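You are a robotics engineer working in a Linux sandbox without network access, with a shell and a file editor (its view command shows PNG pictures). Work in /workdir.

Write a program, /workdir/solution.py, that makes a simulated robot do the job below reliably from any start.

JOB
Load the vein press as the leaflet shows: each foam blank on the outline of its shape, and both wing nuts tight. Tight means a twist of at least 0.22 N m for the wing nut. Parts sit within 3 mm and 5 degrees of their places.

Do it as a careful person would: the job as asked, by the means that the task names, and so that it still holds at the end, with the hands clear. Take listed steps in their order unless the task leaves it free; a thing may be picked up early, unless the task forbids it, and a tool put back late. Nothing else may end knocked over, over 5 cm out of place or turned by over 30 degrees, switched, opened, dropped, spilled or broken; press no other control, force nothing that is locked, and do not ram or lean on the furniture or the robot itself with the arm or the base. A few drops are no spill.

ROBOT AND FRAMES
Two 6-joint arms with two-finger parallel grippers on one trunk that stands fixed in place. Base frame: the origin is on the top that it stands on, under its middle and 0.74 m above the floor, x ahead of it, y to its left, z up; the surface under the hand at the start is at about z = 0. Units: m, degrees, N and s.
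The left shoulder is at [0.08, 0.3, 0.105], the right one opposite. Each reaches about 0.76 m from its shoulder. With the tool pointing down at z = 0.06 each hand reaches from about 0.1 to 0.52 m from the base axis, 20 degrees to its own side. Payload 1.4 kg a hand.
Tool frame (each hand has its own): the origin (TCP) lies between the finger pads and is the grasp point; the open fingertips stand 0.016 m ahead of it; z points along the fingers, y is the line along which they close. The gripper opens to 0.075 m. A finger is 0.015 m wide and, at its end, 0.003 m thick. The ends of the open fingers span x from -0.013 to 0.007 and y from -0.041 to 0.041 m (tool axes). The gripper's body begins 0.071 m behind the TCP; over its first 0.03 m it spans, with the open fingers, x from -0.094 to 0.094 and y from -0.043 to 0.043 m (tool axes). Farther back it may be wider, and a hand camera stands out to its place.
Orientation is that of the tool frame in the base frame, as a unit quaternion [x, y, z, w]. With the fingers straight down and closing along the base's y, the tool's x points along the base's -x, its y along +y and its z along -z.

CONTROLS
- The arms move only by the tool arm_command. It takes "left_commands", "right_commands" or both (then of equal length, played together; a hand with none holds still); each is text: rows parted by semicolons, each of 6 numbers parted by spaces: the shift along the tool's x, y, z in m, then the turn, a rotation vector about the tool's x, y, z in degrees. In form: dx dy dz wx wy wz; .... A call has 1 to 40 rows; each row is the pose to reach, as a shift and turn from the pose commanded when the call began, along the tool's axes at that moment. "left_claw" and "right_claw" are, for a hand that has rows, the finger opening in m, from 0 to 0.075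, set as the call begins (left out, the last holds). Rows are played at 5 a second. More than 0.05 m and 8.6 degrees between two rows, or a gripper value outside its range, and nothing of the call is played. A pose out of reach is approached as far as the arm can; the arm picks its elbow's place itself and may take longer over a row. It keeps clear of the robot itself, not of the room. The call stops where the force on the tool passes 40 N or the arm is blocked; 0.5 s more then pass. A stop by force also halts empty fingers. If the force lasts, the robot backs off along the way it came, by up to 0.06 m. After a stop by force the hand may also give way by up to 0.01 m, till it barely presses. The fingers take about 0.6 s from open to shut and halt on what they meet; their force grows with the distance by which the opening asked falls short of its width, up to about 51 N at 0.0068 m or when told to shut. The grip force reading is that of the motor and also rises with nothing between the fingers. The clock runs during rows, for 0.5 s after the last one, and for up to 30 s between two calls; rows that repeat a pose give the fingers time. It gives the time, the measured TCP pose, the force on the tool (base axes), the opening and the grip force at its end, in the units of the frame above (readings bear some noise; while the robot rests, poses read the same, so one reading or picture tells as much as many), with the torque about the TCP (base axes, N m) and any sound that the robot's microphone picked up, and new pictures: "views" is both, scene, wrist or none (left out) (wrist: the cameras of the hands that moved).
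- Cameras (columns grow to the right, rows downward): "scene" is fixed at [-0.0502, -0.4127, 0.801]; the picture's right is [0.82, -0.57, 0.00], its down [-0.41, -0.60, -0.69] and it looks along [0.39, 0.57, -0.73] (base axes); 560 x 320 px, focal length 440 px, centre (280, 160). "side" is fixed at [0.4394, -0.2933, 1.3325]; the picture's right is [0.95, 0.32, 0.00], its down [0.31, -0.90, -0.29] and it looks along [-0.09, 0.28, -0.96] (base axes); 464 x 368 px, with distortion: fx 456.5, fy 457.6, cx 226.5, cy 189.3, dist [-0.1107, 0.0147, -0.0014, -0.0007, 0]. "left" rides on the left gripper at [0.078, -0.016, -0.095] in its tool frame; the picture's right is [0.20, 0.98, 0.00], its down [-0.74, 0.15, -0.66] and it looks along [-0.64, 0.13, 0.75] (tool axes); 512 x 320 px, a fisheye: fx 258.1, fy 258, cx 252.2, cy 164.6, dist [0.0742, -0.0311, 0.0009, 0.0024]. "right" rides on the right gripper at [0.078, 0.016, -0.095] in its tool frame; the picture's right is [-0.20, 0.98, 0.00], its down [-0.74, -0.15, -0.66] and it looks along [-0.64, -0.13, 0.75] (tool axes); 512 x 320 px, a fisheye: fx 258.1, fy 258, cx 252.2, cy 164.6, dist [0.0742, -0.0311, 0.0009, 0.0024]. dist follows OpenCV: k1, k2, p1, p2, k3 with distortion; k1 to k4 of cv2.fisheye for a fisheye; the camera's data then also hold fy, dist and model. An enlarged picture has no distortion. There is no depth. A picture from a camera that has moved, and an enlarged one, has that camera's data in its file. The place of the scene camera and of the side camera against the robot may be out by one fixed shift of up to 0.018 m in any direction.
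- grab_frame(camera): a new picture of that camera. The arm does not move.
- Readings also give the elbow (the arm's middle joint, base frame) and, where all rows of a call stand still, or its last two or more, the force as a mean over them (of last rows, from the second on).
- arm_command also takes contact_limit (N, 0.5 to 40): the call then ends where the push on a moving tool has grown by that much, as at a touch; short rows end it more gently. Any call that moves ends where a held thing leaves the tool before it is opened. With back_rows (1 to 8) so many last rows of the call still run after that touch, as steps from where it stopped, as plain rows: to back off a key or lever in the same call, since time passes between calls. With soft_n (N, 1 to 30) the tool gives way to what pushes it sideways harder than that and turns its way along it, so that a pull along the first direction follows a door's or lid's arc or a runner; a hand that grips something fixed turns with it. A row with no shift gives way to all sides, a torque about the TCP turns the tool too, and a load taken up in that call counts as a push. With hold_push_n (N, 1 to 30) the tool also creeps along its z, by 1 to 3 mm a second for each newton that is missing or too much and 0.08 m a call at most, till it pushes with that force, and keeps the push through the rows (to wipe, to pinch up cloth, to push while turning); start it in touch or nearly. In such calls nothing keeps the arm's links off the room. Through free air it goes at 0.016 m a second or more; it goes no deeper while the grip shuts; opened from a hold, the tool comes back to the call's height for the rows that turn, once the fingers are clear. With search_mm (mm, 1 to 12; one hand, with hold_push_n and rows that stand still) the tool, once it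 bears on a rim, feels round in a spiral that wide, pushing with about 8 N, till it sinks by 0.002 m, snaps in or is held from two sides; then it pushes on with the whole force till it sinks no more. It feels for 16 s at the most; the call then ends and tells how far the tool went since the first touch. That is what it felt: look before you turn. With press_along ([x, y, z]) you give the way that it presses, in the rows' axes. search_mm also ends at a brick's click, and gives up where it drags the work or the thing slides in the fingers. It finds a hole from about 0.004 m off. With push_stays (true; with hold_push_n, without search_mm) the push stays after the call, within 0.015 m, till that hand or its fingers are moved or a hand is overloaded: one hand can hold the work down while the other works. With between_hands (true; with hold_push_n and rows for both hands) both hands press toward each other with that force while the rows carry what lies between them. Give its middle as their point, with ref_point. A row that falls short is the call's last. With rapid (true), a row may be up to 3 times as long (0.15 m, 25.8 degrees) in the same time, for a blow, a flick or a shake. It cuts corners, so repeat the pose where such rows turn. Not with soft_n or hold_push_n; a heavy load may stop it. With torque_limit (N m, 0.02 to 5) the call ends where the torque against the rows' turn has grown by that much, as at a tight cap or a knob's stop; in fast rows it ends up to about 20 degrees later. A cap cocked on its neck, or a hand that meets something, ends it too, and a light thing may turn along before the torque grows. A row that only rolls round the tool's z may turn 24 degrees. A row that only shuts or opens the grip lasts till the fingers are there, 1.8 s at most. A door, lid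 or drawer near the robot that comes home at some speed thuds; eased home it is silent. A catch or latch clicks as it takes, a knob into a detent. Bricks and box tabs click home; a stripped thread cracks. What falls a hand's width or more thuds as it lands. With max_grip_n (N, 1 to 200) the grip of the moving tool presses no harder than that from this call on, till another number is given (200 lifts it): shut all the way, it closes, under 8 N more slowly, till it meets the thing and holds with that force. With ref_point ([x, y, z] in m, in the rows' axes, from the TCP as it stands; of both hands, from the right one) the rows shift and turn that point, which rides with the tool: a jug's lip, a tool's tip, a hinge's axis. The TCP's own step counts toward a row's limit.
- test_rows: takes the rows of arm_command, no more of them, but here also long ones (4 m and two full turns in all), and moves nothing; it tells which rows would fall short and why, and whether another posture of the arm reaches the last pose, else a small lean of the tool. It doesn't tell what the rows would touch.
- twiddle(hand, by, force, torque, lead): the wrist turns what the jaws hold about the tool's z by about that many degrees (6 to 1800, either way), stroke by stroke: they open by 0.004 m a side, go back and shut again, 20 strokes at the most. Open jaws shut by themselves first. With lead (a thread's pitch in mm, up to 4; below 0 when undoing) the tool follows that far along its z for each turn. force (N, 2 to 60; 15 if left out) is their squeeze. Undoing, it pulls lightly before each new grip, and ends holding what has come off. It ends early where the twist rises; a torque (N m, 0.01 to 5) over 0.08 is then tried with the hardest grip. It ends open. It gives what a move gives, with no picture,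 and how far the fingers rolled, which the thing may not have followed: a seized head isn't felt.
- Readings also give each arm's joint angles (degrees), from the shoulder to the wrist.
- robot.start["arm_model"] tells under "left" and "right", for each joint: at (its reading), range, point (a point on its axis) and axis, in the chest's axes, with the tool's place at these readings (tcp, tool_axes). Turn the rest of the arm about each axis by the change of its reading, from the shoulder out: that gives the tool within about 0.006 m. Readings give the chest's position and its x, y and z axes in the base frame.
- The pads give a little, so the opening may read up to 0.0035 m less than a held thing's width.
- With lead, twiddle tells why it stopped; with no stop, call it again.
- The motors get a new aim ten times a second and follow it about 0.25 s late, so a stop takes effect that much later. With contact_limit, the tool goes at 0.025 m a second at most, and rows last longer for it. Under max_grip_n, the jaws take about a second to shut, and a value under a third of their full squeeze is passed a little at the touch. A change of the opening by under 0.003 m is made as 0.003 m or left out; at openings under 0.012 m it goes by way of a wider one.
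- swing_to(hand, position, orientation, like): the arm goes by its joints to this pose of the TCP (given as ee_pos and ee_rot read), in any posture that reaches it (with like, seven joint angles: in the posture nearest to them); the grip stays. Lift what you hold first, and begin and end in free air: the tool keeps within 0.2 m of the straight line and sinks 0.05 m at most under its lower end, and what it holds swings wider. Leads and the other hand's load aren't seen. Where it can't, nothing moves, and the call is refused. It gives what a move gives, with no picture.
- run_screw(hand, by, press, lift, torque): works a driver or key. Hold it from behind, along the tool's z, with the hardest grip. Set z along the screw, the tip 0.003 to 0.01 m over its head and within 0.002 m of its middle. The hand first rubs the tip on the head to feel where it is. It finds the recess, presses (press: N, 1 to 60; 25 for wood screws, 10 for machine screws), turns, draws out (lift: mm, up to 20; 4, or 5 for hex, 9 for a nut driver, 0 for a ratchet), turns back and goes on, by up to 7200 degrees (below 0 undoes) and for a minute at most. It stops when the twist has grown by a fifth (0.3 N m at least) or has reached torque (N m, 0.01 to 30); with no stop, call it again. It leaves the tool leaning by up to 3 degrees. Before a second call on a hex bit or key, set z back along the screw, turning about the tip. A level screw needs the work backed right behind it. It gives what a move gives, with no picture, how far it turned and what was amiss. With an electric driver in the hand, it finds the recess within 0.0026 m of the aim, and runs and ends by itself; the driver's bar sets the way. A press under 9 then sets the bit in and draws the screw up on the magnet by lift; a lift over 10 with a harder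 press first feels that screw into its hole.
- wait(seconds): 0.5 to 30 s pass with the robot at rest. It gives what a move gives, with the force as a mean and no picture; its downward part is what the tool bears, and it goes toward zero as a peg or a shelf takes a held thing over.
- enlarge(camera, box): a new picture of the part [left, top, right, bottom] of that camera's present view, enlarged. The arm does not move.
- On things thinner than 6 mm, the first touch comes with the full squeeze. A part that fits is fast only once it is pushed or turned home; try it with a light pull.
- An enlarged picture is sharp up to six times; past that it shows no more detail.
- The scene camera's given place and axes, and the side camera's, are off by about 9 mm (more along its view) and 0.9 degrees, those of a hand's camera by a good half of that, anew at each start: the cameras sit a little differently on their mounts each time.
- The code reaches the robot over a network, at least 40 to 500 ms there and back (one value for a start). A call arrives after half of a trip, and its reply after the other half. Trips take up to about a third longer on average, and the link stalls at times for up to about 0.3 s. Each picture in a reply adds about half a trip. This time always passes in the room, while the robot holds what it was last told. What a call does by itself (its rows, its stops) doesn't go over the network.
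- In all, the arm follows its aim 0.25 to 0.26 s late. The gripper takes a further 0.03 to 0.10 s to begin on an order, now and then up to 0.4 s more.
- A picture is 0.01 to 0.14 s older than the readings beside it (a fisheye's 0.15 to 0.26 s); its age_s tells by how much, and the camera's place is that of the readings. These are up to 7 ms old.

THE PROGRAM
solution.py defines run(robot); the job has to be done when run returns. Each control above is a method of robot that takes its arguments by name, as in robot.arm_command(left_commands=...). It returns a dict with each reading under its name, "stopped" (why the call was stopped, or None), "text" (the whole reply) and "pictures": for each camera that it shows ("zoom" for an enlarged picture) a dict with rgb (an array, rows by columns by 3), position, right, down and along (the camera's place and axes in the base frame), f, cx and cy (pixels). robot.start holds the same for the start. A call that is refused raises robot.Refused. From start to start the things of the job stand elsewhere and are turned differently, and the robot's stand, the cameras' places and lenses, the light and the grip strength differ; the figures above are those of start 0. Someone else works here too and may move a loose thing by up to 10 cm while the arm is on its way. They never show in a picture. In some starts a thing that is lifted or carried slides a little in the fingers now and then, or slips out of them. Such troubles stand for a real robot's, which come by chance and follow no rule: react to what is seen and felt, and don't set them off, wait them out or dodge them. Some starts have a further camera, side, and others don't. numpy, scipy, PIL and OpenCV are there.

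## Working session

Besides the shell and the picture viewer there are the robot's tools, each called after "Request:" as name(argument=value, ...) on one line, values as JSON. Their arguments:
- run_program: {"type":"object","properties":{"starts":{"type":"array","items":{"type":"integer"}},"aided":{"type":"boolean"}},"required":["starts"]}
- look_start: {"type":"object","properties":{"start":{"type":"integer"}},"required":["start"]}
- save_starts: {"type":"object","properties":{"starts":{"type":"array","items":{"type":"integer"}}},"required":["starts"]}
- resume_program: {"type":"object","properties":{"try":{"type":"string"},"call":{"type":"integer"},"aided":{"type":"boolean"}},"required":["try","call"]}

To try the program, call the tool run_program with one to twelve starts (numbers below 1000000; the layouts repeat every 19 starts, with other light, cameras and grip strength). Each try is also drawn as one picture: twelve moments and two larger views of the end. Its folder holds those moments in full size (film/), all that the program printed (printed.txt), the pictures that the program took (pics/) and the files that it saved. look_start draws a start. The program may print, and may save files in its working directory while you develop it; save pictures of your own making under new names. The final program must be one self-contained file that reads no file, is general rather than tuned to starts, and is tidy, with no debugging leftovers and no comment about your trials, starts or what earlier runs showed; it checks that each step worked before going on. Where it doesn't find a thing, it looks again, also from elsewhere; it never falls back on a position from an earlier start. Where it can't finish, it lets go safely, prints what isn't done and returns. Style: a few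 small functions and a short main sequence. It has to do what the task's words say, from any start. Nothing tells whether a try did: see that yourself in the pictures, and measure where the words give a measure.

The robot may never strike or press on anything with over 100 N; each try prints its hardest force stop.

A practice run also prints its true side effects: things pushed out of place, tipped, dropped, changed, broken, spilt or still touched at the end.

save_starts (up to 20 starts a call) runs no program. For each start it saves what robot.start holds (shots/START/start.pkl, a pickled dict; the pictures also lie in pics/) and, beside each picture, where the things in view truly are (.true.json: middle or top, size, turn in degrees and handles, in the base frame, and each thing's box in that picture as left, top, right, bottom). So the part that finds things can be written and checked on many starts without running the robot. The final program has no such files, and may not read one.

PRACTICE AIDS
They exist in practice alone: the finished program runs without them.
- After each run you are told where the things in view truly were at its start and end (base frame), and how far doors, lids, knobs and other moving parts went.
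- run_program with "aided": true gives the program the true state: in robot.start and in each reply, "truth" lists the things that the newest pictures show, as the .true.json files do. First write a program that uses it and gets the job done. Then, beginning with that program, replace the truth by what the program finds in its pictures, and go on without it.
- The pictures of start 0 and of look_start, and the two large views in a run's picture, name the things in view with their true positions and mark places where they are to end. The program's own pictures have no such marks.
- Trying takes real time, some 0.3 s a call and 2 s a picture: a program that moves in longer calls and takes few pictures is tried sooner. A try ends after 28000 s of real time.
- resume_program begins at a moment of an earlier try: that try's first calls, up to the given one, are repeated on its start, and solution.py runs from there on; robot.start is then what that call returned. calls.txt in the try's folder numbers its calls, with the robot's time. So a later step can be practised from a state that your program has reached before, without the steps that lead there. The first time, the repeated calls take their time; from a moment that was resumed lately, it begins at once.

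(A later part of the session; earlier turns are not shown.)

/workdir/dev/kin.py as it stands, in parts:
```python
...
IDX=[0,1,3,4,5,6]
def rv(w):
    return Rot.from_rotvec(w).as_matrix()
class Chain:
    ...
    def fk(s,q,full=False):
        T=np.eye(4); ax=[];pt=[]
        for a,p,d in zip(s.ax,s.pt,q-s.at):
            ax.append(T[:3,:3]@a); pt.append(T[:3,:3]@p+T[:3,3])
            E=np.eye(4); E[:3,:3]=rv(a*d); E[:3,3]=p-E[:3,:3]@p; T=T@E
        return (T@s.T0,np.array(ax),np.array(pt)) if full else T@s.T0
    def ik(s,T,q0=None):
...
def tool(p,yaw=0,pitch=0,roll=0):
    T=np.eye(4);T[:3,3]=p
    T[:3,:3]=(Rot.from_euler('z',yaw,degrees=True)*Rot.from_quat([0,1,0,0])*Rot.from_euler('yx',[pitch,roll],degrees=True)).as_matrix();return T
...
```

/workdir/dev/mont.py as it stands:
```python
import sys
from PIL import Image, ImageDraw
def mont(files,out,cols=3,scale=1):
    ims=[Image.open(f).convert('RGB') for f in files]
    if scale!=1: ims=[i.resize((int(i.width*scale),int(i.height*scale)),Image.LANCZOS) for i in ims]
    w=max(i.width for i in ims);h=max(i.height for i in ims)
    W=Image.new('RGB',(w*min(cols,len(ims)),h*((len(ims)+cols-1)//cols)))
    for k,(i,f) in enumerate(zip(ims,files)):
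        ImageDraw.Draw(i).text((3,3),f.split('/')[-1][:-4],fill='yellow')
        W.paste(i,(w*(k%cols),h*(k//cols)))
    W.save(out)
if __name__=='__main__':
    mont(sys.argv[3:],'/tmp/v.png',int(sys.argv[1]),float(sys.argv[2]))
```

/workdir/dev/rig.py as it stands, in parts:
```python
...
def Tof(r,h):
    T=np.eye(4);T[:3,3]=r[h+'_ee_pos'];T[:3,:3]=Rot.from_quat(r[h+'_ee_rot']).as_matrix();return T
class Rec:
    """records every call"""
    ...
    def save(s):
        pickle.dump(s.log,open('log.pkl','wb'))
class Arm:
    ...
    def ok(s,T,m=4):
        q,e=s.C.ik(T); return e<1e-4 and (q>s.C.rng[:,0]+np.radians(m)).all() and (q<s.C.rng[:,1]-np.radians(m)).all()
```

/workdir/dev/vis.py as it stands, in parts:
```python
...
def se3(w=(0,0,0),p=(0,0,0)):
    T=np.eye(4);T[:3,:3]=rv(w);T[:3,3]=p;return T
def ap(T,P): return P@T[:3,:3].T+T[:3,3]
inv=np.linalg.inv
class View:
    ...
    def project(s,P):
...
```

View /tmp/v.png

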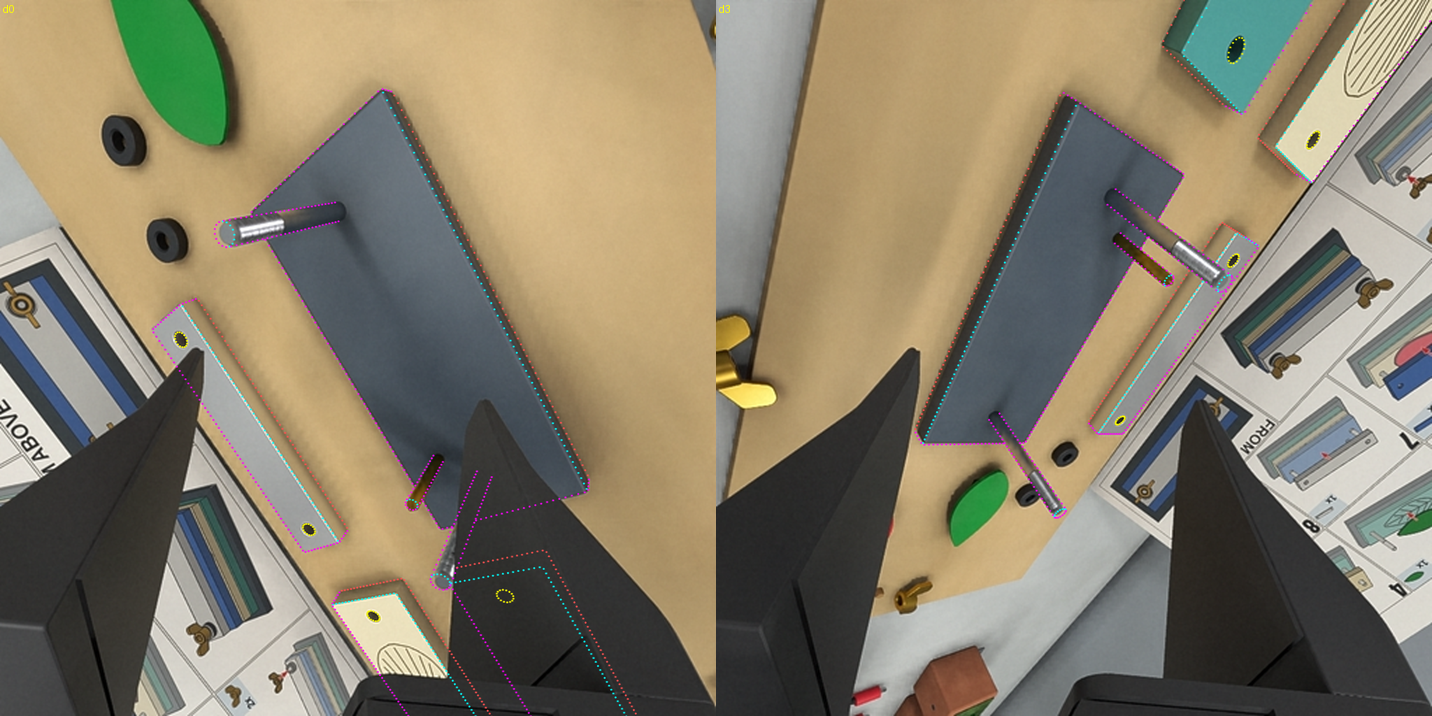

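```bash
cd /workdir/dev; cat > err1.py <<'E'
import pickle,sys
from vis import *; from kin import Chain,IDX
from scipy.optimize import least_squares
np.set_printoptions(precision=2,suppress=True,linewidth=170)
G,out=pickle.load(open('/tmp/geo2.pkl','rb'))
def logT(T): return np.r_[Rot.from_matrix(T[:3,:3]).as_rotvec(),T[:3,3]]
def grav(C,q):
    F,ax,pt=C.fk(q,True)
    # point masses: upper arm, forearm, wrist, hand
    ms=[(1.2,(pt[1]+pt[2])/2,1),(1.0,pt[2]*.45+pt[3]*.55,2),(.45,pt[4],3),(.4,pt[5],4),(.6,F[:3,3]-.11*F[:3,2]+.01*F[:3,0],5)]
    t=np.zeros(6)
    for m,c,j in ms:
        for i in range(j+1): t[i]+=ax[i]@np.cross(c-pt[i],[0,0,-9.81*m])
    return t
if __name__=='__main__':
  for run in ('004_start0','004_start9'):
    st=pickle.load(open(f'/workdir/runs/{run}/log.pkl','rb'))[0][2]
    for h in ('left','right'):
        C=Chain(st,h); D=[o for o in out if o[0]==run and o[1]==h]
        data=[];qp=C.at
        for o in D:
            T=np.eye(4);T[:3,3]=o[3];T[:3,:3]=Rot.from_quat(o[4]).as_matrix()
            q=np.radians(o[2])[IDX]; q2,e=C.ik(T,q)
            if o[7]>.75: data.append((q2,inv(T)@o[5],o[6],grav(C,q2),np.sign(q2-qp),np.degrees(q2-q)))
            qp=q2
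        print(run,h,len(data),'ik-read',np.abs([d[5] for d in data]).max(0)); 
        for mode in ('off','off+g','off+g+dir','off+g+gain'):
            def resid(x,raw=False):
                R=[]
                for q,X,Tc,g,sg,_ in data:
                    qq=q+x[:6]+(x[12:18]*g if 'g' in mode else 0)+(x[18:24]*sg if 'dir' in mode else 0)+(x[18:24]*(q-C.at) if 'gain' in mode else 0)
                    P=C.fk(qq)@X@se3(x[6:9],x[9:12]); Z=se3(p=(0,0,.2))
                    E=Tc@Z; P=P@Z
                    R.append(np.r_[np.degrees(Rot.from_matrix(E[:3,:3]@P[:3,:3].T).as_rotvec())*3,(E[:3,3]-P[:3,3])*1e3])
                return np.array(R) if raw else np.r_[np.ravel(R),x[:9]*10,x[9:12]*100,x[12:]*20]
            s=least_squares(resid,np.zeros(24),loss='soft_l1'); R=resid(s.x,True)
            print('  ',mode,'rms deg',R[:,:3].std(0)/3,'mm',R[:,3:].std(0),'| off',np.degrees(s.x[:6]),'mount',np.degrees(s.x[6:9]),s.x[9:12]*1e3,'g',np.degrees(s.x[12:18]),'x',np.degrees(s.x[18:]))
E
python3 err1.py
```

```text
004_start0 left 22 ik-read [0.11 0.12 0.15 0.21 0.1  0.12]
   off rms deg [0.38 0.2  0.21] mm [0.75 1.06 1.14] | off [ 0.28  0.01 -0.07  0.61  1.05 -1.57] mount [-0.35  0.54 -0.05] [-0.87  0.8   1.59] g [0. 0. 0. 0. 0. 0.] x [0. 0. 0. 0. 0. 0.]
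   off+g rms deg [0.33 0.19 0.21] mm [0.69 1.23 1.04] | off [ 0.25  0.36  0.96  0.51  1.06 -1.34] mount [-0.53  0.36  0.09] [-0.53  1.03  1.17] g [-0.   -0.05 -0.19  0.18 -0.61  1.  ] x [0. 0. 0. 0. 0. 0.]
   off+g+dir rms deg [0.34 0.17 0.14] mm [0.53 1.03 1.01] | off [ 0.28  0.44  1.14  0.28  1.1  -1.22] mount [-0.55  0.24  0.15] [-0.26  1.57  0.2 ] g [ 0.   -0.05 -0.19  0.2  -0.76  0.44] x [-0.17  0.05  0.03 -0.01 -0.07 -0.11]
   off+g+gain rms deg [0.32 0.21 0.21] mm [0.58 0.76 0.91] | off [ 0.66  1.67  0.35 -0.66  1.   -1.08] mount [-0.26  0.24  0.43] [-0.06  3.44 -3.02] g [-0.   -0.21  0.13  0.43  1.11 -1.99] x [-0.68  0.95 -0.36  0.41  1.19 -0.14]
004_start0 right 22 ik-read [0.06 0.15 0.24 0.16 0.13 0.11]
   off rms deg [0.4  0.31 0.18] mm [1.37 1.35 1.37] | off [ 1.74  0.18  0.09 -0.84  3.32  0.93] mount [0.27 0.36 0.15] [ 1.6  -4.76  4.3 ] g [0. 0. 0. 0. 0. 0.] x [0. 0. 0. 0. 0. 0.]
   off+g rms deg [0.45 0.32 0.19] mm [1.32 1.3  1.36] | off [ 1.78  0.24 -0.85 -0.8   3.42  0.94] mount [0.38 0.38 0.21] [ 1.67 -4.78  4.24] g [-0.   -0.01  0.19 -0.48  0.31 -1.26] x [0. 0. 0. 0. 0. 0.]
   off+g+dir rms deg [0.45 0.26 0.16] mm [0.75 0.9  1.5 ] | off [ 1.89  0.33 -0.45 -0.88  3.59  0.89] mount [0.4  0.33 0.36] [ 1.46 -4.55  3.31] g [-0.   -0.01  0.11 -0.33  0.65 -1.27] x [-0.18 -0.08  0.01 -0.03 -0.05 -0.08]
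   off+g+gain rms deg [0.26 0.33 0.19] mm [1.5  0.99 1.4 ] | off [ 1.07 -5.84  3.54 -1.21  3.38  1.06] mount [0.55 0.42 0.11] [ 1.68 -5.27  4.98] g [-0.    0.66 -0.62 -0.01  0.84  0.73] x [ 0.69 -5.35 -0.53 -1.01  0.55  0.15]
004_start9 left 15 ik-read [0.11 0.11 0.15 0.15 0.1  0.17]
   off rms deg [0.27 0.17 0.21] mm [0.91 0.9  1.29] | off [-0.04 -0.27  0.24  0.13 -0.52 -2.14] mount [-0.3  -1.75  2.56] [ 2.56 -4.98 13.2 ] g [0. 0. 0. 0. 0. 0.] x [0. 0. 0. 0. 0. 0.]
   off+g rms deg [0.25 0.15 0.21] mm [0.76 1.1  1.27] | off [-0.05 -0.14  2.04 -0.08 -0.46 -2.18] mount [-0.43 -1.76  2.47] [ 2.31 -4.78 12.83] g [-0.   -0.01 -0.32  0.41 -0.53  1.02] x [0. 0. 0. 0. 0. 0.]
   off+g+dir rms deg [0.24 0.15 0.16] mm [0.55 0.91 1.32] | off [-0.03  0.05  2.19 -0.53 -0.45 -2.31] mount [-0.46 -1.69  2.38] [ 1.93 -3.77 11.11] g [ 0.   -0.04 -0.28  0.35 -0.65  0.21] x [-0.18  0.03 -0.02 -0.03 -0.04 -0.06]
   off+g+gain rms deg [0.21 0.16 0.19] mm [0.71 0.76 1.29] | off [ 0.27  0.86  1.82 -1.12 -0.51 -2.33] mount [-0.27 -1.59  2.44] [ 1.86 -2.56  8.98] g [-0.   -0.13 -0.1   0.57  0.78 -0.94] x [-0.53  0.64 -0.27  0.37  1.06 -0.06]
004_start9 right 20 ik-read [0.08 0.14 0.28 0.19 0.13 0.12]
   off rms deg [0.16 0.19 0.15] mm [1.29 1.63 1.38] | off [ 0.76  1.46 -2.31  2.82  4.42 -1.01] mount [ 0.3   0.96 -1.81] [ 0.75  1.92 -7.41] g [0. 0. 0. 0. 0. 0.] x [0. 0. 0. 0. 0. 0.]
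   off+g rms deg [0.21 0.2  0.14] mm [1.19 1.65 0.94] | off [ 0.8   1.8  -9.11  3.06  4.42 -1.04] mount [ 0.56  0.88 -1.78] [ 0.68  1.49 -7.34] g [-0.   -0.04  1.3  -0.86  0.67 -0.7 ] x [0. 0. 0. 0. 0. 0.]
   off+g+dir rms deg [0.22 0.2  0.06] mm [0.61 1.44 0.87] | off [ 0.88  1.8  -8.76  2.85  4.4  -1.07] mount [ 0.54  0.8  -1.74] [ 0.79  2.02 -8.41] g [ 0.   -0.03  1.25 -0.85  0.75 -1.13] x [-0.17  0.    0.05 -0.06  0.01 -0.01]
   off+g+gain rms deg [0.15 0.17 0.16] mm [0.77 0.75 0.78] | off [ 1.42 -0.78 -3.78  2.37  4.37 -1.06] mount [ 0.73  0.81 -1.88] [  0.73   2.35 -10.39] g [-0.    0.32  0.23  1.25  2.41 -2.23] x [-0.68 -1.19  1.53  1.36  1.   -0.08]
```

```bash
cd /workdir/dev; cat > fr1.py <<'E'
import pickle
from rig import *
from err1 import grav
for run in ('004_start0','004_start9'):
    log=pickle.load(open(f'/workdir/runs/{run}/log.pkl','rb')); st=log[0][2]
    for h in ('left','right'):
        C=Chain(st,h); T=Tof(st,h); qp=C.at.copy(); rows=[]
        for n,kw,r in log[1:]:
            if h+'_commands' not in kw: continue
            if any('reach' in k for k in r): break
            R=[np.array(x.split(),float) for x in kw[h+'_commands'].split(';')]
            def A(v):
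                D=np.eye(4);D[:3,3]=v[:3];D[:3,:3]=rv(np.radians(v[3:]));return T@D
            qr,_=C.ik(Tof(r,h),np.radians(r[h+'_joint angles'])[IDX]); qc,_=C.ik(A(R[-1]),qr)
            k=max(i for i in range(len(R)) if np.abs(R[i]-R[-1]).max()>1e-6) if np.abs(R[0]-R[-1]).max()>1e-6 else None
            ql=C.ik(A(R[k]),qc)[0] if k is not None else qp
            rows.append(np.r_[np.degrees(qr-qc),np.degrees(qc-ql),grav(C,qc)]); T=A(R[-1]); qp=qc
        rows=np.array(rows); print(run,h)
        if run=='004_start0' and h=='left': print(rows[:14])
        for j in range(6):
            e,d=rows[:,j],rows[:,6+j]; m=abs(d)>.5
            print('  j',j,'pos %.2f+-%.2f neg %.2f+-%.2f'%(e[m&(d>0)].mean(),e[m&(d>0)].std(),e[m&(d<0)].mean(),e[m&(d<0)].std()))
E
python3 fr1.py
```

```text
004_start0 left
[[  0.36   0.14  -0.15   0.02   0.71   0.5   -4.66  -6.61   3.1    0.71  -1.62  -4.42   0.     3.37   5.1    0.25  -0.05   0.  ]
 [ -0.33  -0.52  -0.5    0.77   0.23  -0.41   4.84   1.02   1.91  -6.37  -0.51  10.87   0.     4.52   5.57   0.64   0.38  -0.15]
 [ -0.    -0.73   0.59  -0.46   0.63   0.33  -4.19   9.42 -13.9   12.44  -3.7   -7.18   0.     7.25   4.93   0.02   0.45  -0.12]
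 [ -0.24   0.05  -0.4   -0.7   -0.46  -0.51   8.1    0.23   1.28   1.16   7.47   2.41   0.     4.02   5.29   0.38  -0.01   0.02]
 [ -0.4    0.53  -0.56   0.27  -0.72   0.24   0.5   -0.56   1.37  -0.24   0.36  -6.47   0.     3.75   5.04   0.1   -0.27   0.17]
 [  0.3   -0.27   0.29  -0.23   0.6    0.45  -3.65   1.23  -0.73   1.34  -2.33  -8.98   0.     3.96   5.1    0.15  -0.36   0.08]
 [  0.21   0.24  -0.36   0.54   0.72  -0.23  -0.02  -0.7    1.06  -1.81  -1.9    7.31   0.     6.77   4.95   0.04   0.29  -0.07]
 [  0.07   0.26  -0.26   0.49   0.16  -0.63  -2.13  -1.86   2.58  -2.1    0.16   5.48   0.     4.2    5.52   0.58   0.42  -0.11]
 [ -0.31  -0.58   0.56  -0.57  -0.66   0.13   1.87   1.56  -2.46   1.67   1.49  -5.8    0.     7.01   4.9   -0.02   0.15  -0.06]
 [  0.2    0.42  -0.2    0.21   0.4    0.54  -6.11  -2.34   5.04   0.04  -6.49  -3.7    0.     4.19   4.85  -0.07   0.32  -0.21]
 [ -0.34   0.27  -0.25  -0.5   -0.68   0.14   4.73  -3.18   1.59  -0.     5.5   -1.9    0.     1.73   5.14   0.32  -0.09   0.02]
 [  0.19  -0.25   0.48   0.51   0.5   -0.17  -1.45   0.77  -3.32  -0.9   -1.2    1.03   0.     1.97   5.2    0.5   -0.06   0.02]
 [ -0.26  -0.47   0.58  -0.62  -0.56   0.34   0.81   1.03   0.19   0.8    1.44  -6.09   0.     3.48   5.1    0.21  -0.3    0.03]
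 [  0.25   0.89  -0.67   0.56   0.7   -0.45  -1.99  -1.67   2.17  -1.33  -1.55   5.9    0.     3.53   4.87  -0.05   0.28  -0.17]]
  j 0 pos -0.33+-0.09 neg 0.24+-0.18
  j 1 pos -0.43+-0.15 neg 0.46+-0.25
  j 2 pos -0.44+-0.18 neg 0.46+-0.12
  j 3 pos -0.50+-0.23 neg 0.57+-0.09
  j 4 pos -0.58+-0.11 neg 0.56+-0.18
  j 5 pos -0.40+-0.23 neg 0.37+-0.19
004_start0 right
  j 0 pos -0.17+-0.10 neg 0.15+-0.10
  j 1 pos -0.80+-0.32 neg 0.74+-0.30
  j 2 pos -0.57+-0.19 neg 0.75+-0.48
  j 3 pos -0.49+-0.32 neg 0.69+-0.30
  j 4 pos -0.77+-0.14 neg 0.64+-0.15
  j 5 pos -0.51+-0.25 neg 0.38+-0.17
004_start9 left
  j 0 pos -0.22+-0.13 neg 0.29+-0.19
  j 1 pos -0.54+-0.20 neg 0.42+-0.19
  j 2 pos -0.32+-0.16 neg 0.70+-0.19
  j 3 pos -0.66+-0.14 neg 0.56+-0.14
  j 4 pos -0.42+-0.15 neg 0.50+-0.14
  j 5 pos -0.37+-0.15 neg 0.53+-0.22
004_start9 right
  j 0 pos -0.16+-0.08 neg 0.34+-0.09
  j 1 pos -1.03+-0.35 neg 0.72+-0.12
  j 2 pos -0.34+-0.21 neg 1.18+-0.63
  j 3 pos -0.85+-0.45 neg 0.44+-0.14
  j 4 pos -0.50+-0.15 neg 0.73+-0.12
  j 5 pos -0.42+-0.13 neg 0.48+-0.11
```

```bash
cd /workdir; cat >> dev/rig.py <<'E'
    def qcmd(s): 
        return s.C.ik(s.T,np.radians(s.last[s.h+'_joint angles'])[IDX])[0]
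    def qread(s):
        return s.C.ik(Tof(s.last,s.h),np.radians(s.last[s.h+'_joint angles'])[IDX])[0]
    def path(s,Ts,quiet=False,**kw):
        rows=[]
        for T in Ts:
            D=np.linalg.inv(s.T)@T; rows.append(np.r_[D[:3,3],Rot.from_matrix(D[:3,:3]).as_rotvec(degrees=True)])
        txt=';'.join(' '.join('%.6f'%v for v in r) for r in rows)
        if 'claw' in kw: kw[s.h+'_claw']=kw.pop('claw')
        r=s.robot.arm_command(**{s.h+'_commands':txt},**kw)
        s.T=Ts[-1]; s.last=r; M=Tof(r,s.h); T=s.T
        if not quiet: print(s.h,'t',r['t'],'err',(M[:3,3]-T[:3,3])*1e3,Rot.from_matrix(M[:3,:3]@T[:3,:3].T).as_rotvec(degrees=True),r['stopped'],r[s.h+'_joint angles'],r[s.h+'_ft_force'],r[s.h+'_grip_width'],[k+v for k,v in r.items() if 'reach' in k])
        return r
    def jgo(s,T,hold=2,**kw):
        q0=s.qcmd(); q1,e=s.C.ik(T)
        assert s.ok(T,1),(np.degrees(q1),e)
        n=int(np.ceil(np.abs(q1-q0).sum()/np.radians(8)))+1
        Ts=[s.C.fk(q0+(q1-q0)*min(1,(i+1)/n)) for i in range(n+hold)]
        while len(Ts)>40: s.path(Ts[:30],quiet=True); Ts=Ts[30:]
        return s.path(Ts,**kw)
def lookat(h,eye,target,up):
    """tool pose whose camera stands at eye and sees target a bit above the picture's middle"""
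    sg=1 if h=='left' else -1
    a=np.array([-.42,.10*sg,.9]);a/=np.linalg.norm(a)
    d=np.array(target,float)-eye; d/=np.linalg.norm(d)
    R=Rot.align_vectors([d,up],[a,[1,0,0]],weights=[np.inf,1])[0].as_matrix()
    T=np.eye(4);T[:3,:3]=R;T[:3,3]=eye-R@[.078,-.016*sg,-.095];return T
E
cat > solution.py <<'E'
import sys; sys.path.insert(0,'/workdir/dev')
from rig import *
from vis import View,ap,inv
def zoom(R,a,P,rad,off=(0,0)):
    v=View(R.grab_frame(camera=a.h)['pictures'][a.h]); Pc=ap(inv(v.T),np.array([P])); u=v.project(Pc)[0]+off; d=rad*258/np.linalg.norm(Pc)
    return R.enlarge(camera=a.h,box=[max(0,u[0]-d),max(0,u[1]-d),min(512,u[0]+d),min(320,u[1]+d)])
def run(robot):
    R=Rec(robot)
    L,Rr=Arm(R,'left'),Arm(R,'right')
    try:
        L.jgo(tool([0.27,0.2,0.15],0,-10)); 
        for w in (0.075,0.05,0.025,0.0):
            r=L.path([L.T]*6,claw=w,views='wrist'); R.enlarge(camera='left',box=[100,80,420,320]); R.enlarge(camera='left',box=[190,95,350,165])
        L.path([L.T]*3,claw=0.075)
        # micro steps
        for j in (0,1,2,3,4,5):
            q=L.qcmd(); q0=L.qread(); qs=q.copy(); o=[]
            for d in [.3,.3,.3,.3,.1,.1,.1,.1,-.3,-.3,-.3,-.1,-.1,-.1,-.1,-.1]:
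                q[j]+=np.radians(d); L.path([L.C.fk(q)],quiet=True); o.append((np.degrees(q-qs)[j],np.degrees(L.qread()-q0)[j]))
            print('joint',j);print(np.array(o).T)
        # left hand seen by the right one
        L.jgo(tool([0.3,0.03,0.135],0,0))
        for eye,up in (([0.3,-0.26,0.24],[0,0,1]),):
            Rr.jgo(lookat('right',np.array(eye),[0.3,0.03,0.19],up)); zoom(R,Rr,[0.3,0.03,0.2],0.13)
        L.jgo(tool([0.3,0.03,0.135],-70,0)); zoom(R,Rr,[0.3,0.03,0.2],0.13)
        L.jgo(tool([0.29,0.315,0.06],0,-25)); zoom(R,L,[0.355,0.315,0.023],0.09)
        L.jgo(tool([0.42,0.315,0.08],0,0)); zoom(R,L,[0.355,0.315,0.023],0.09)
        L.jgo(tool([0.40,0.315,0.08],0,-20)); zoom(R,L,[0.45,0.315,0.023],0.09)
        L.jgo(tool([0.25,0.36,0.15],0,-10))
        Rr.jgo(tool([0.36,-0.07,0.09],0,0)); zoom(R,Rr,[0.32,-0.07,0.02],0.075);zoom(R,Rr,[0.33,0.03,0.1],0.02)
        Rr.jgo(tool([0.385,-0.19,0.055],0,0)); zoom(R,Rr,[0.351,-0.188,0.018],0.035)
        Rr.jgo(tool([0.34,-0.19,0.05],0,-45)); zoom(R,Rr,[0.351,-0.188,0.018],0.035)
        Rr.jgo(tool([0.35,-0.17,0.06],90,0)); zoom(R,Rr,[0.351,-0.188,0.018],0.035)
    finally: R.save()
E
```

```text
(no output)
```

Request:
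run_program(starts=[0])

```text
start 0: the program crashed; ended at 99 s after 111 calls; force stops 0; side effects: none; picture: runs/005_start0/film.png
truly, at the start (base frame, m): press base middle [0.33, 0.1, 0.056], turned -90.0 degrees; teal mould middle [0.355, 0.315, 0.016], turned -90.0 degrees; foam leaf blank middle [0.363, -0.071, 0.019], turned -90.0 degrees; cream mould middle [0.45, 0.315, 0.016], turned -90.0 degrees; foam petal blank middle [0.275, -0.07, 0.019], turned -90.0 degrees; blue mould middle [0.216, 0.399, 0.016], turned 117.0 degrees; clamp bar middle [0.455, 0.1, 0.016], turned -90.0 degrees; thick washer middle [0.418, -0.064, 0.014], turned -152.0 degrees; thick washer middle [0.43, -0.016, 0.014], turned -139.0 degrees; wing nut middle [0.351, -0.188, 0.018], turned 83.0 degrees; wing nut middle [0.192, 0.04, 0.008], turned 115.0 degrees; red plug middle [0.376, -0.409, 0.007], turned -90.0 degrees; red plug middle [0.376, -0.481, 0.007], turned -90.0 degrees; press work board middle [0.35, 0.1, 0.009], turned -90.0 degrees; red lead middle [0.267, -0.445, 0.003]; vein press leaflet middle [0.605, 0.137, 0.133], turned -90.0 degrees
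truly, at the end (base frame, m): press base middle [0.33, 0.1, 0.056], turned -90.0 degrees; teal mould middle [0.355, 0.315, 0.016], turned -90.0 degrees; foam leaf blank middle [0.363, -0.071, 0.019], turned -90.0 degrees; cream mould middle [0.45, 0.315, 0.016], turned -90.0 degrees; foam petal blank middle [0.275, -0.07, 0.019], turned -90.0 degrees; blue mould middle [0.216, 0.399, 0.016], turned 117.0 degrees; clamp bar middle [0.455, 0.1, 0.016], turned -90.0 degrees; thick washer middle [0.418, -0.064, 0.014], turned -152.0 degrees; thick washer middle [0.43, -0.016, 0.014], turned -139.0 degrees; wing nut middle [0.351, -0.188, 0.018], turned 83.0 degrees; wing nut middle [0.192, 0.04, 0.008], turned 115.0 degrees; press work board middle [0.35, 0.1, 0.009], turned -90.0 degrees; red plug middle [0.376, -0.409, 0.007], turned -90.0 degrees; red plug middle [0.376, -0.481, 0.007], turned -90.0 degrees; red lead middle [0.267, -0.445, 0.003]; white plug middle [0.376, -0.558, 0.007], turned -90.0 degrees
.43  0.94 -0.38] None [23.7, -7.4, 0.0, 105.0, 73.8, 93.2, 23.1] [1.5, -0.8, 1.4] 0.075 []
left t 8.4 err [-0.2 -0.3 -0.6] [-0.11  0.71 -0.01] None [23.9, -7.4, 0.0, 105.0, 73.8, 93.7, 23.6] [2.1, -0.1, 0.5] 0.05 []
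left t 10.9 err [-0.2 -0.2 -0.7] [-0.11  0.71 -0.01] None [23.9, -7.4, 0.0, 105.1, 73.8, 93.7, 23.5] [2.2, -0.3, 1.6] 0.025 []
left t 13.4 err [-0.2 -0.1 -0.8] [-0.11  0.71 -0.01] None [23.8, -7.4, 0.0, 105.1, 73.8, 93.7, 23.5] [1.7, -1.0, 0.8] 0.0 []
left t 15.4 err [-0.4 -0.2 -0.8] [-0.1   0.71 -0.12] None [23.9, -7.5, 0.0, 105.1, 73.8, 93.7, 23.5] [1.1, -0.9, 0.2] 0.075 []
joint 0
[[0.3  0.6  0.9  1.2  1.3  1.4  1.5  1.6  1.3  1.   0.7  0.6  0.5  0.4  0.3  0.2 ]
 [0.38 0.62 0.93 1.09 1.29 1.38 1.45 1.54 1.38 1.35 1.15 1.14 1.06 1.06 0.85 0.66]]
joint 1
[[ 0.3   0.6   0.9   1.2   1.3   1.4   1.5   1.6   1.3   1.    0.7   0.6   0.5   0.4   0.3   0.2 ]
 [-0.08 -0.04  0.17  0.29  0.29  0.31  0.38  0.73  0.71  0.68  0.61  0.62  0.62  0.25  0.26  0.26]]
joint 2
[[ 0.3   0.6   0.9   1.2   1.3   1.4   1.5   1.6   1.3   1.    0.7   0.6   0.5   0.4   0.3   0.2 ]
 [-0.06  0.2   0.85  0.94  0.98  1.15  1.2   1.21  1.21  1.16  1.18  1.21  1.03  1.01  0.79  0.67]]
joint 3
[[0.3  0.6  0.9  1.2  1.3  1.4  1.5  1.6  1.3  1.   0.7  0.6  0.5  0.4  0.3  0.2 ]
 [0.05 0.   0.05 0.47 0.46 0.46 0.73 0.67 0.73 0.81 0.82 0.66 0.66 0.66 0.65 0.51]]
joint 4
[[0.3  0.6  0.9  1.2  1.3  1.4  1.5  1.6  1.3  1.   0.7  0.6  0.5  0.4  0.3  0.2 ]
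 [0.   0.41 0.4  0.7  0.59 1.12 1.1  1.11 1.11 0.95 0.97 1.03 0.99 0.59 0.65 0.64]]
joint 5
[[0.3  0.6  0.9  1.2  1.3  1.4  1.5  1.6  1.3  1.   0.7  0.6  0.5  0.4  0.3  0.2 ]
 [0.31 0.31 0.45 1.2  1.04 1.04 1.04 1.04 1.04 1.06 1.1  0.94 0.97 0.97 0.94 0.94]]
left t 99.0 err [2.4 4.3 1. ] [-0.23 -0.8  -0.23] None [43.0, 26.6, 0.0, 69.0, 83.7, 90.4, 42.8] [-3.0, 3.2, -2.3] 0.075 []
Traceback (most recent call last):
  File "solution.py", line 24, in run
    Rr.jgo(lookat('right',np.array(eye),[0.3,0.03,0.19],up)); zoom(R,Rr,[0.3,0.03,0.2],0.13)
    ~~~~~~^^^^^^^^^^^^^^^^^^^^^^^^^^^^^^^^^^^^^^^^^^^^^^^^^^
  File "/workdir/dev/rig.py", line 51, in jgo
    assert s.ok(T,1),(np.degrees(q1),e)
           ~~~~^^^^^
AssertionError: (array([   1.37,   45.78,  154.04,  187.41,   16.93, -116.57]), np.float64(1.0019191306899216e-08))
```

```bash
cd /workdir/dev; cat > kin.py <<'E'
import pickle, numpy as np, math, cv2
from scipy.spatial.transform import Rotation as Rot
IDX=[0,1,3,4,5,6]
def rv(w): return cv2.Rodrigues(np.asarray(w,float))[0]
def rx(a): c,s=math.cos(a),math.sin(a); return np.array([[1,0,0],[0,c,-s],[0,s,c]])
def ry(a): c,s=math.cos(a),math.sin(a); return np.array([[c,0,s],[0,1,0],[-s,0,c]])
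def rz(a): c,s=math.cos(a),math.sin(a); return np.array([[c,-s,0],[s,c,0],[0,0,1]])
class Chain:
    def __init__(s,start,h):
        m=start['arm_model'][h]; s.sg=1 if h=='left' else -1
        s.at=np.radians(m['at'])[IDX]; s.rng=np.radians(m['range'])[IDX]
        pt=np.array(m['point'])[IDX]+[0,0,round(start['chest position'][2],3)]; ax=np.array(m['axis'])[IDX]
        s.foot=np.r_[pt[0,:2],pt[1,2]]; s.r0=np.linalg.norm(pt[1]-s.foot)
        s.l1=np.linalg.norm(pt[2]-pt[1]); d=pt[3]-pt[2]; s.l2=np.linalg.norm(d)
        s.bend=math.acos(d[2]/s.l2)-s.at[1]-s.at[2]
        W=pt[4]+ax[4]*(ax[4]@(pt[5]-pt[4])); s.l3=np.linalg.norm(W-pt[3]); s.l4=np.linalg.norm(np.array(m['tcp'])+[0,0,round(start['chest position'][2],3)]-W)
    def fk(s,q,full=False):
        R1=rz(-s.sg*q[0]); a=q[1]; b=a+q[2]+s.bend; c=q[1]+q[2]+q[3]
        p1=s.foot+R1[:,0]*s.r0; u=lambda t:R1@[math.sin(t),0,math.cos(t)]
        p2=p1+s.l1*u(a); p3=p2+s.l2*u(b); W=p3+s.l3*u(c)
        R4=R1@ry(c); R=R4@rx(-s.sg*(q[4]-math.pi/2))@rz(-s.sg*q[5])
        T=np.eye(4);T[:3,:3]=R;T[:3,3]=W+s.l4*R[:,2]
        if not full: return T
        return T,np.array([[0,0,-s.sg],R1[:,1],R1[:,1],R1[:,1],-s.sg*R4[:,0],-s.sg*R[:,2]]),np.array([s.foot,p1,p2,p3,W,W])
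    def ik(s,T,q0=None):
        z=T[:3,2]; W=T[:3,3]-s.l4*z-s.foot; az=math.atan2(W[1],W[0]); R=rz(-az)@T[:3,:3]
        c=math.atan2(R[0,2],R[2,2]); c+=2*math.pi*(c<-1.0)
        r=math.hypot(W[0],W[1])-s.r0-s.l3*math.sin(c); h=W[2]-s.l3*math.cos(c)
        k=(r*r+h*h-s.l1**2-s.l2**2)/(2*s.l1*s.l2); e=math.acos(max(-1,min(1,k)))
        a=math.atan2(r,h)-math.atan2(s.l2*math.sin(e),s.l1+s.l2*math.cos(e))
        M=ry(-c)@R; t=math.atan2(-M[1,2],M[2,2]); roll=math.atan2(-M[0,1],M[0,0])
        return np.array([-s.sg*az,a,e-s.bend,c-a-e+s.bend,math.pi/2-s.sg*t,-s.sg*roll]),max(0,abs(k)-1)
def tool(p,yaw=0,pitch=0,roll=0):
    T=np.eye(4);T[:3,3]=p
    T[:3,:3]=rz(math.radians(yaw))@np.diag([-1,1,-1])@ry(math.radians(pitch))@rx(math.radians(roll));return T
if __name__=='__main__':
    np.set_printoptions(precision=4,suppress=True,linewidth=150)
    log=pickle.load(open('/workdir/runs/004_start0/log.pkl','rb'))
    for h in ('left','right'):
        C=Chain(log[0][2],h); print(C.foot,C.r0,C.l1,C.l2,C.l3,C.l4,np.degrees(C.bend)); E=[]
        for n,kw,r in log:
            if h+'_ee_pos' in r:
                T=np.eye(4);T[:3,3]=r[h+'_ee_pos'];T[:3,:3]=Rot.from_quat(r[h+'_ee_rot']).as_matrix()
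                q=C.ik(T)[0]; assert np.abs(C.fk(q)-T).max()<1e-9
                E.append(np.degrees(q)-np.array(r[h+'_joint angles'])[IDX])
        print(np.mean(E,0),np.std(E,0))
    C=Chain(log[0][2],'right')
    from rig import lookat
    for eye,up in (([0.3,-0.26,0.24],[0,0,1]),([0.3,-0.26,0.24],[-1,0,0]),([0.3,-0.2,0.3],[-1,0,0]),([0.35,-0.2,0.3],[-1,0,1]),([0.2,-0.2,0.22],[0,0,1]),([0.17,-0.17,0.25],[-1,1,0]),([0.2,-0.2,0.22],[-1,1,0])):
        T=lookat('right',np.array(eye),[0.3,0.03,0.19],up); print(T[:3,3],np.degrees(C.ik(T)[0]),C.ik(T)[1])
E
python3 kin.py
```

```text
[0.06  0.3   0.105] 0.020000999975001255 0.264045185527023 0.25216048461247853 0.07400539465680547 0.17206968672799672 -13.768440501012995
[-1.5351 -7.6527  6.0931  1.546  -0.3141 -1.4363] [5.0253 3.4334 3.821  1.0653 1.3001 4.9696]
[ 0.06  -0.3    0.105] 0.020000999975001255 0.2640463595658914 0.2522282498056076 0.07400286264174101 0.1720130424399928 -13.74401195643898
[-2.8813 -8.3659  7.7174  0.2008 -0.9626 -2.7631] [2.911  2.1854 4.2745 2.4783 1.4088 2.8542]
[ 0.29 -0.15  0.19] [  -3.15   34.25  152.37 -174.1    15.38 -101.26] 0
[ 0.33 -0.14  0.21] [  0.23  36.96  86.77 140.16  24.64 -80.34] 0
[ 0.33 -0.09  0.24] [  9.6   28.36  73.13 121.4   23.26 -34.38] 0
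[ 0.35 -0.1   0.23] [  6.89  40.01  78.45 143.82  17.89 -32.71] 0
[ 0.24 -0.09  0.18] [  34.     39.83  187.48 -157.1    65.51 -169.45] 0
[ 0.26 -0.09  0.21] [ 13.25 -36.64 156.32 -15.73  22.44  85.62] 0
[ 0.27 -0.1   0.2 ] [  6.48  -9.46 160.85 -74.01   5.74 107.84] 0
```

```bash
cd /workdir/dev; python3 - <<'E'
s=open('kin.py').read()
s=s.replace("s.l4=np.linalg.norm(np.array(m['tcp'])+[0,0,round(start['chest position'][2],3)]-W)","s.l4=np.array(m['tool_axes'])@(np.array(m['tcp'])+[0,0,round(start['chest position'][2],3)]-W)")
s=s.replace("T[:3,3]=W+s.l4*R[:,2]","T[:3,3]=W+R@s.l4").replace("W=T[:3,3]-s.l4*z-s.foot","W=T[:3,3]-T[:3,:3]@s.l4-s.foot")
open('kin.py','w').write(s)
E
python3 kin.py; python3 mont.py 3 1 $(ls ../runs/005_start0/pics/*zoom.png | head -6)
```

```text
[0.06  0.3   0.105] 0.020000999975001255 0.264045185527023 0.25216048461247853 0.07400539465680547 [ 0.044  -0.      0.1663] -13.768440501012995
[ 0.0035  0.0122 -0.0204 -0.0021  0.0029  0.0241] [0.0458 0.0548 0.0539 0.066  0.0442 0.0616]
[ 0.06  -0.3    0.105] 0.020000999975001255 0.2640463595658914 0.2522282498056076 0.07400286264174101 [ 0.0439 -0.      0.1663] -13.74401195643898
[ 0.0256 -0.0253  0.0143  0.0116  0.0118  0.0064] [0.0513 0.0589 0.0903 0.0684 0.0678 0.0524]
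[ 0.29 -0.15  0.19] [   1.34   45.75  154.05 -172.64   16.92 -116.5 ] 0
[ 0.33 -0.14  0.21] [  3.73  45.81  72.04 145.09  21.16 -79.31] 0
[ 0.33 -0.09  0.24] [ 11.82  38.33  58.81 121.68  21.81 -29.98] 0
[ 0.35 -0.1   0.23] [  8.78  48.29  71.61 141.5   16.02 -31.79] 0
[ 0.24 -0.09  0.18] [  38.08   62.82  179.36 -171.4    69.35 -170.93] 0
[ 0.26 -0.09  0.21] [ 10.26 -22.42 151.01 -22.62  19.55  83.46] 0
[ 0.27 -0.1   0.2 ] [  6.81   1.74 151.91 -75.58   6.06 107.16] 0
```

View /tmp/v.png

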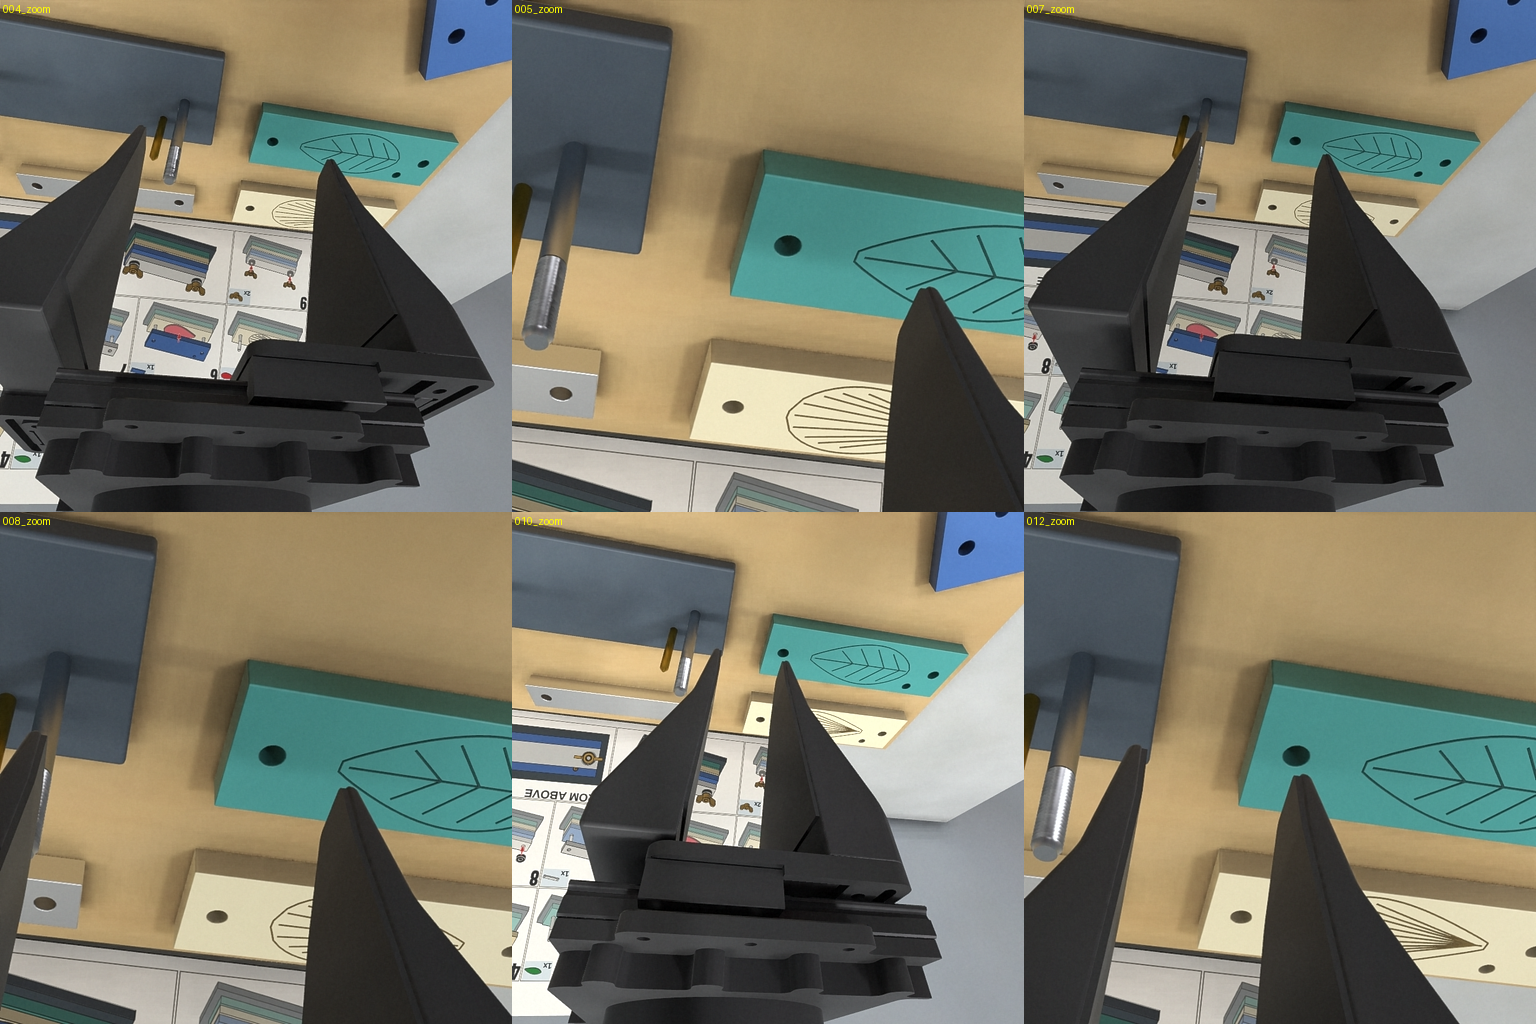

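```bash
cd /workdir; cat >> dev/rig.py <<'E'
def bestlook(a,eye,target):
    best=None
    for k in range(300):
        up=np.random.default_rng(k).normal(size=3); T=lookat(a.h,np.array(eye,float),target,up); q,e=a.C.ik(T)
        m=min((q-a.C.rng[:,0]).min(),(a.C.rng[:,1]-q).min())
        if e==0 and (best is None or m>best[0]): best=(m,T,q)
    print('look',np.degrees(best[0]),best[1][:3,3],np.degrees(best[2])); return best[1]
from vis import View,ap,inv
def zoom(R,a,P,rad,off=(0,0)):
    v=View(R.grab_frame(camera=a.h)['pictures'][a.h]); Pc=ap(inv(v.T),np.array([P])); u=v.project(Pc)[0]+off; d=rad*258/np.linalg.norm(Pc)
    return R.enlarge(camera=a.h,box=[max(0,u[0]-d),max(0,u[1]-d),min(512,u[0]+d),min(320,u[1]+d)])
E
cat > solution.py <<'E'
import sys; sys.path.insert(0,'/workdir/dev')
from rig import *
def run(robot):
    R=Rec(robot)
    L,Rr=Arm(R,'left'),Arm(R,'right')
    try:
        L.jgo(tool([0.27,0.2,0.15],0,-10)); 
        L.jgo(tool([0.3,0.08,0.135],0,0))
        Rr.jgo(tool([0.25,-0.3,0.15],0,-10))
        Rr.jgo(bestlook(Rr,[0.25,-0.2,0.25],[0.31,0.08,0.17])); zoom(R,Rr,[0.32,0.08,0.19],0.11); zoom(R,Rr,[0.3,0.08,0.14],0.05)
        L.jgo(tool([0.3,0.08,0.135],-10,0),claw=0.02); zoom(R,Rr,[0.32,0.08,0.19],0.11); zoom(R,Rr,[0.3,0.08,0.14],0.04)
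        L.jgo(tool([0.3,0.08,0.135],-100,0),claw=0.075); zoom(R,Rr,[0.3,0.08,0.19],0.11); zoom(R,Rr,[0.3,0.08,0.14],0.05)
        L.jgo(tool([0.3,0.08,0.135],80,0)); zoom(R,Rr,[0.3,0.08,0.19],0.11); zoom(R,Rr,[0.3,0.08,0.14],0.05)
        L.jgo(tool([0.3,0.25,0.135],0,0))
        L.jgo(tool([0.41,0.315,0.08],0,0)); zoom(R,L,[0.355,0.315,0.023],0.07)
        L.jgo(tool([0.45,0.315,0.08],0,-10)); zoom(R,L,[0.45,0.315,0.023],0.07)
        L.jgo(tool([0.25,0.36,0.15],0,-10))
        Rr.jgo(tool([0.25,-0.2,0.15],0,-10))
        Rr.jgo(tool([0.36,-0.07,0.09],0,0)); zoom(R,Rr,[0.32,-0.07,0.02],0.075);zoom(R,Rr,[0.33,0.03,0.1],0.02)
        Rr.jgo(tool([0.25,-0.07,0.05],0,-55)); zoom(R,Rr,[0.32,-0.07,0.02],0.06)
        Rr.jgo(tool([0.385,-0.19,0.055],0,0)); zoom(R,Rr,[0.351,-0.188,0.018],0.03)
        Rr.jgo(tool([0.32,-0.19,0.045],0,-45)); zoom(R,Rr,[0.351,-0.188,0.018],0.03)
        Rr.jgo(tool([0.35,-0.17,0.06],90,0)); zoom(R,Rr,[0.351,-0.188,0.018],0.03)
        Rr.jgo(tool([0.35,-0.23,0.06],90,0)); zoom(R,Rr,[0.351,-0.188,0.018],0.03)
    finally: R.save()
E
```

```text
(no output)
```

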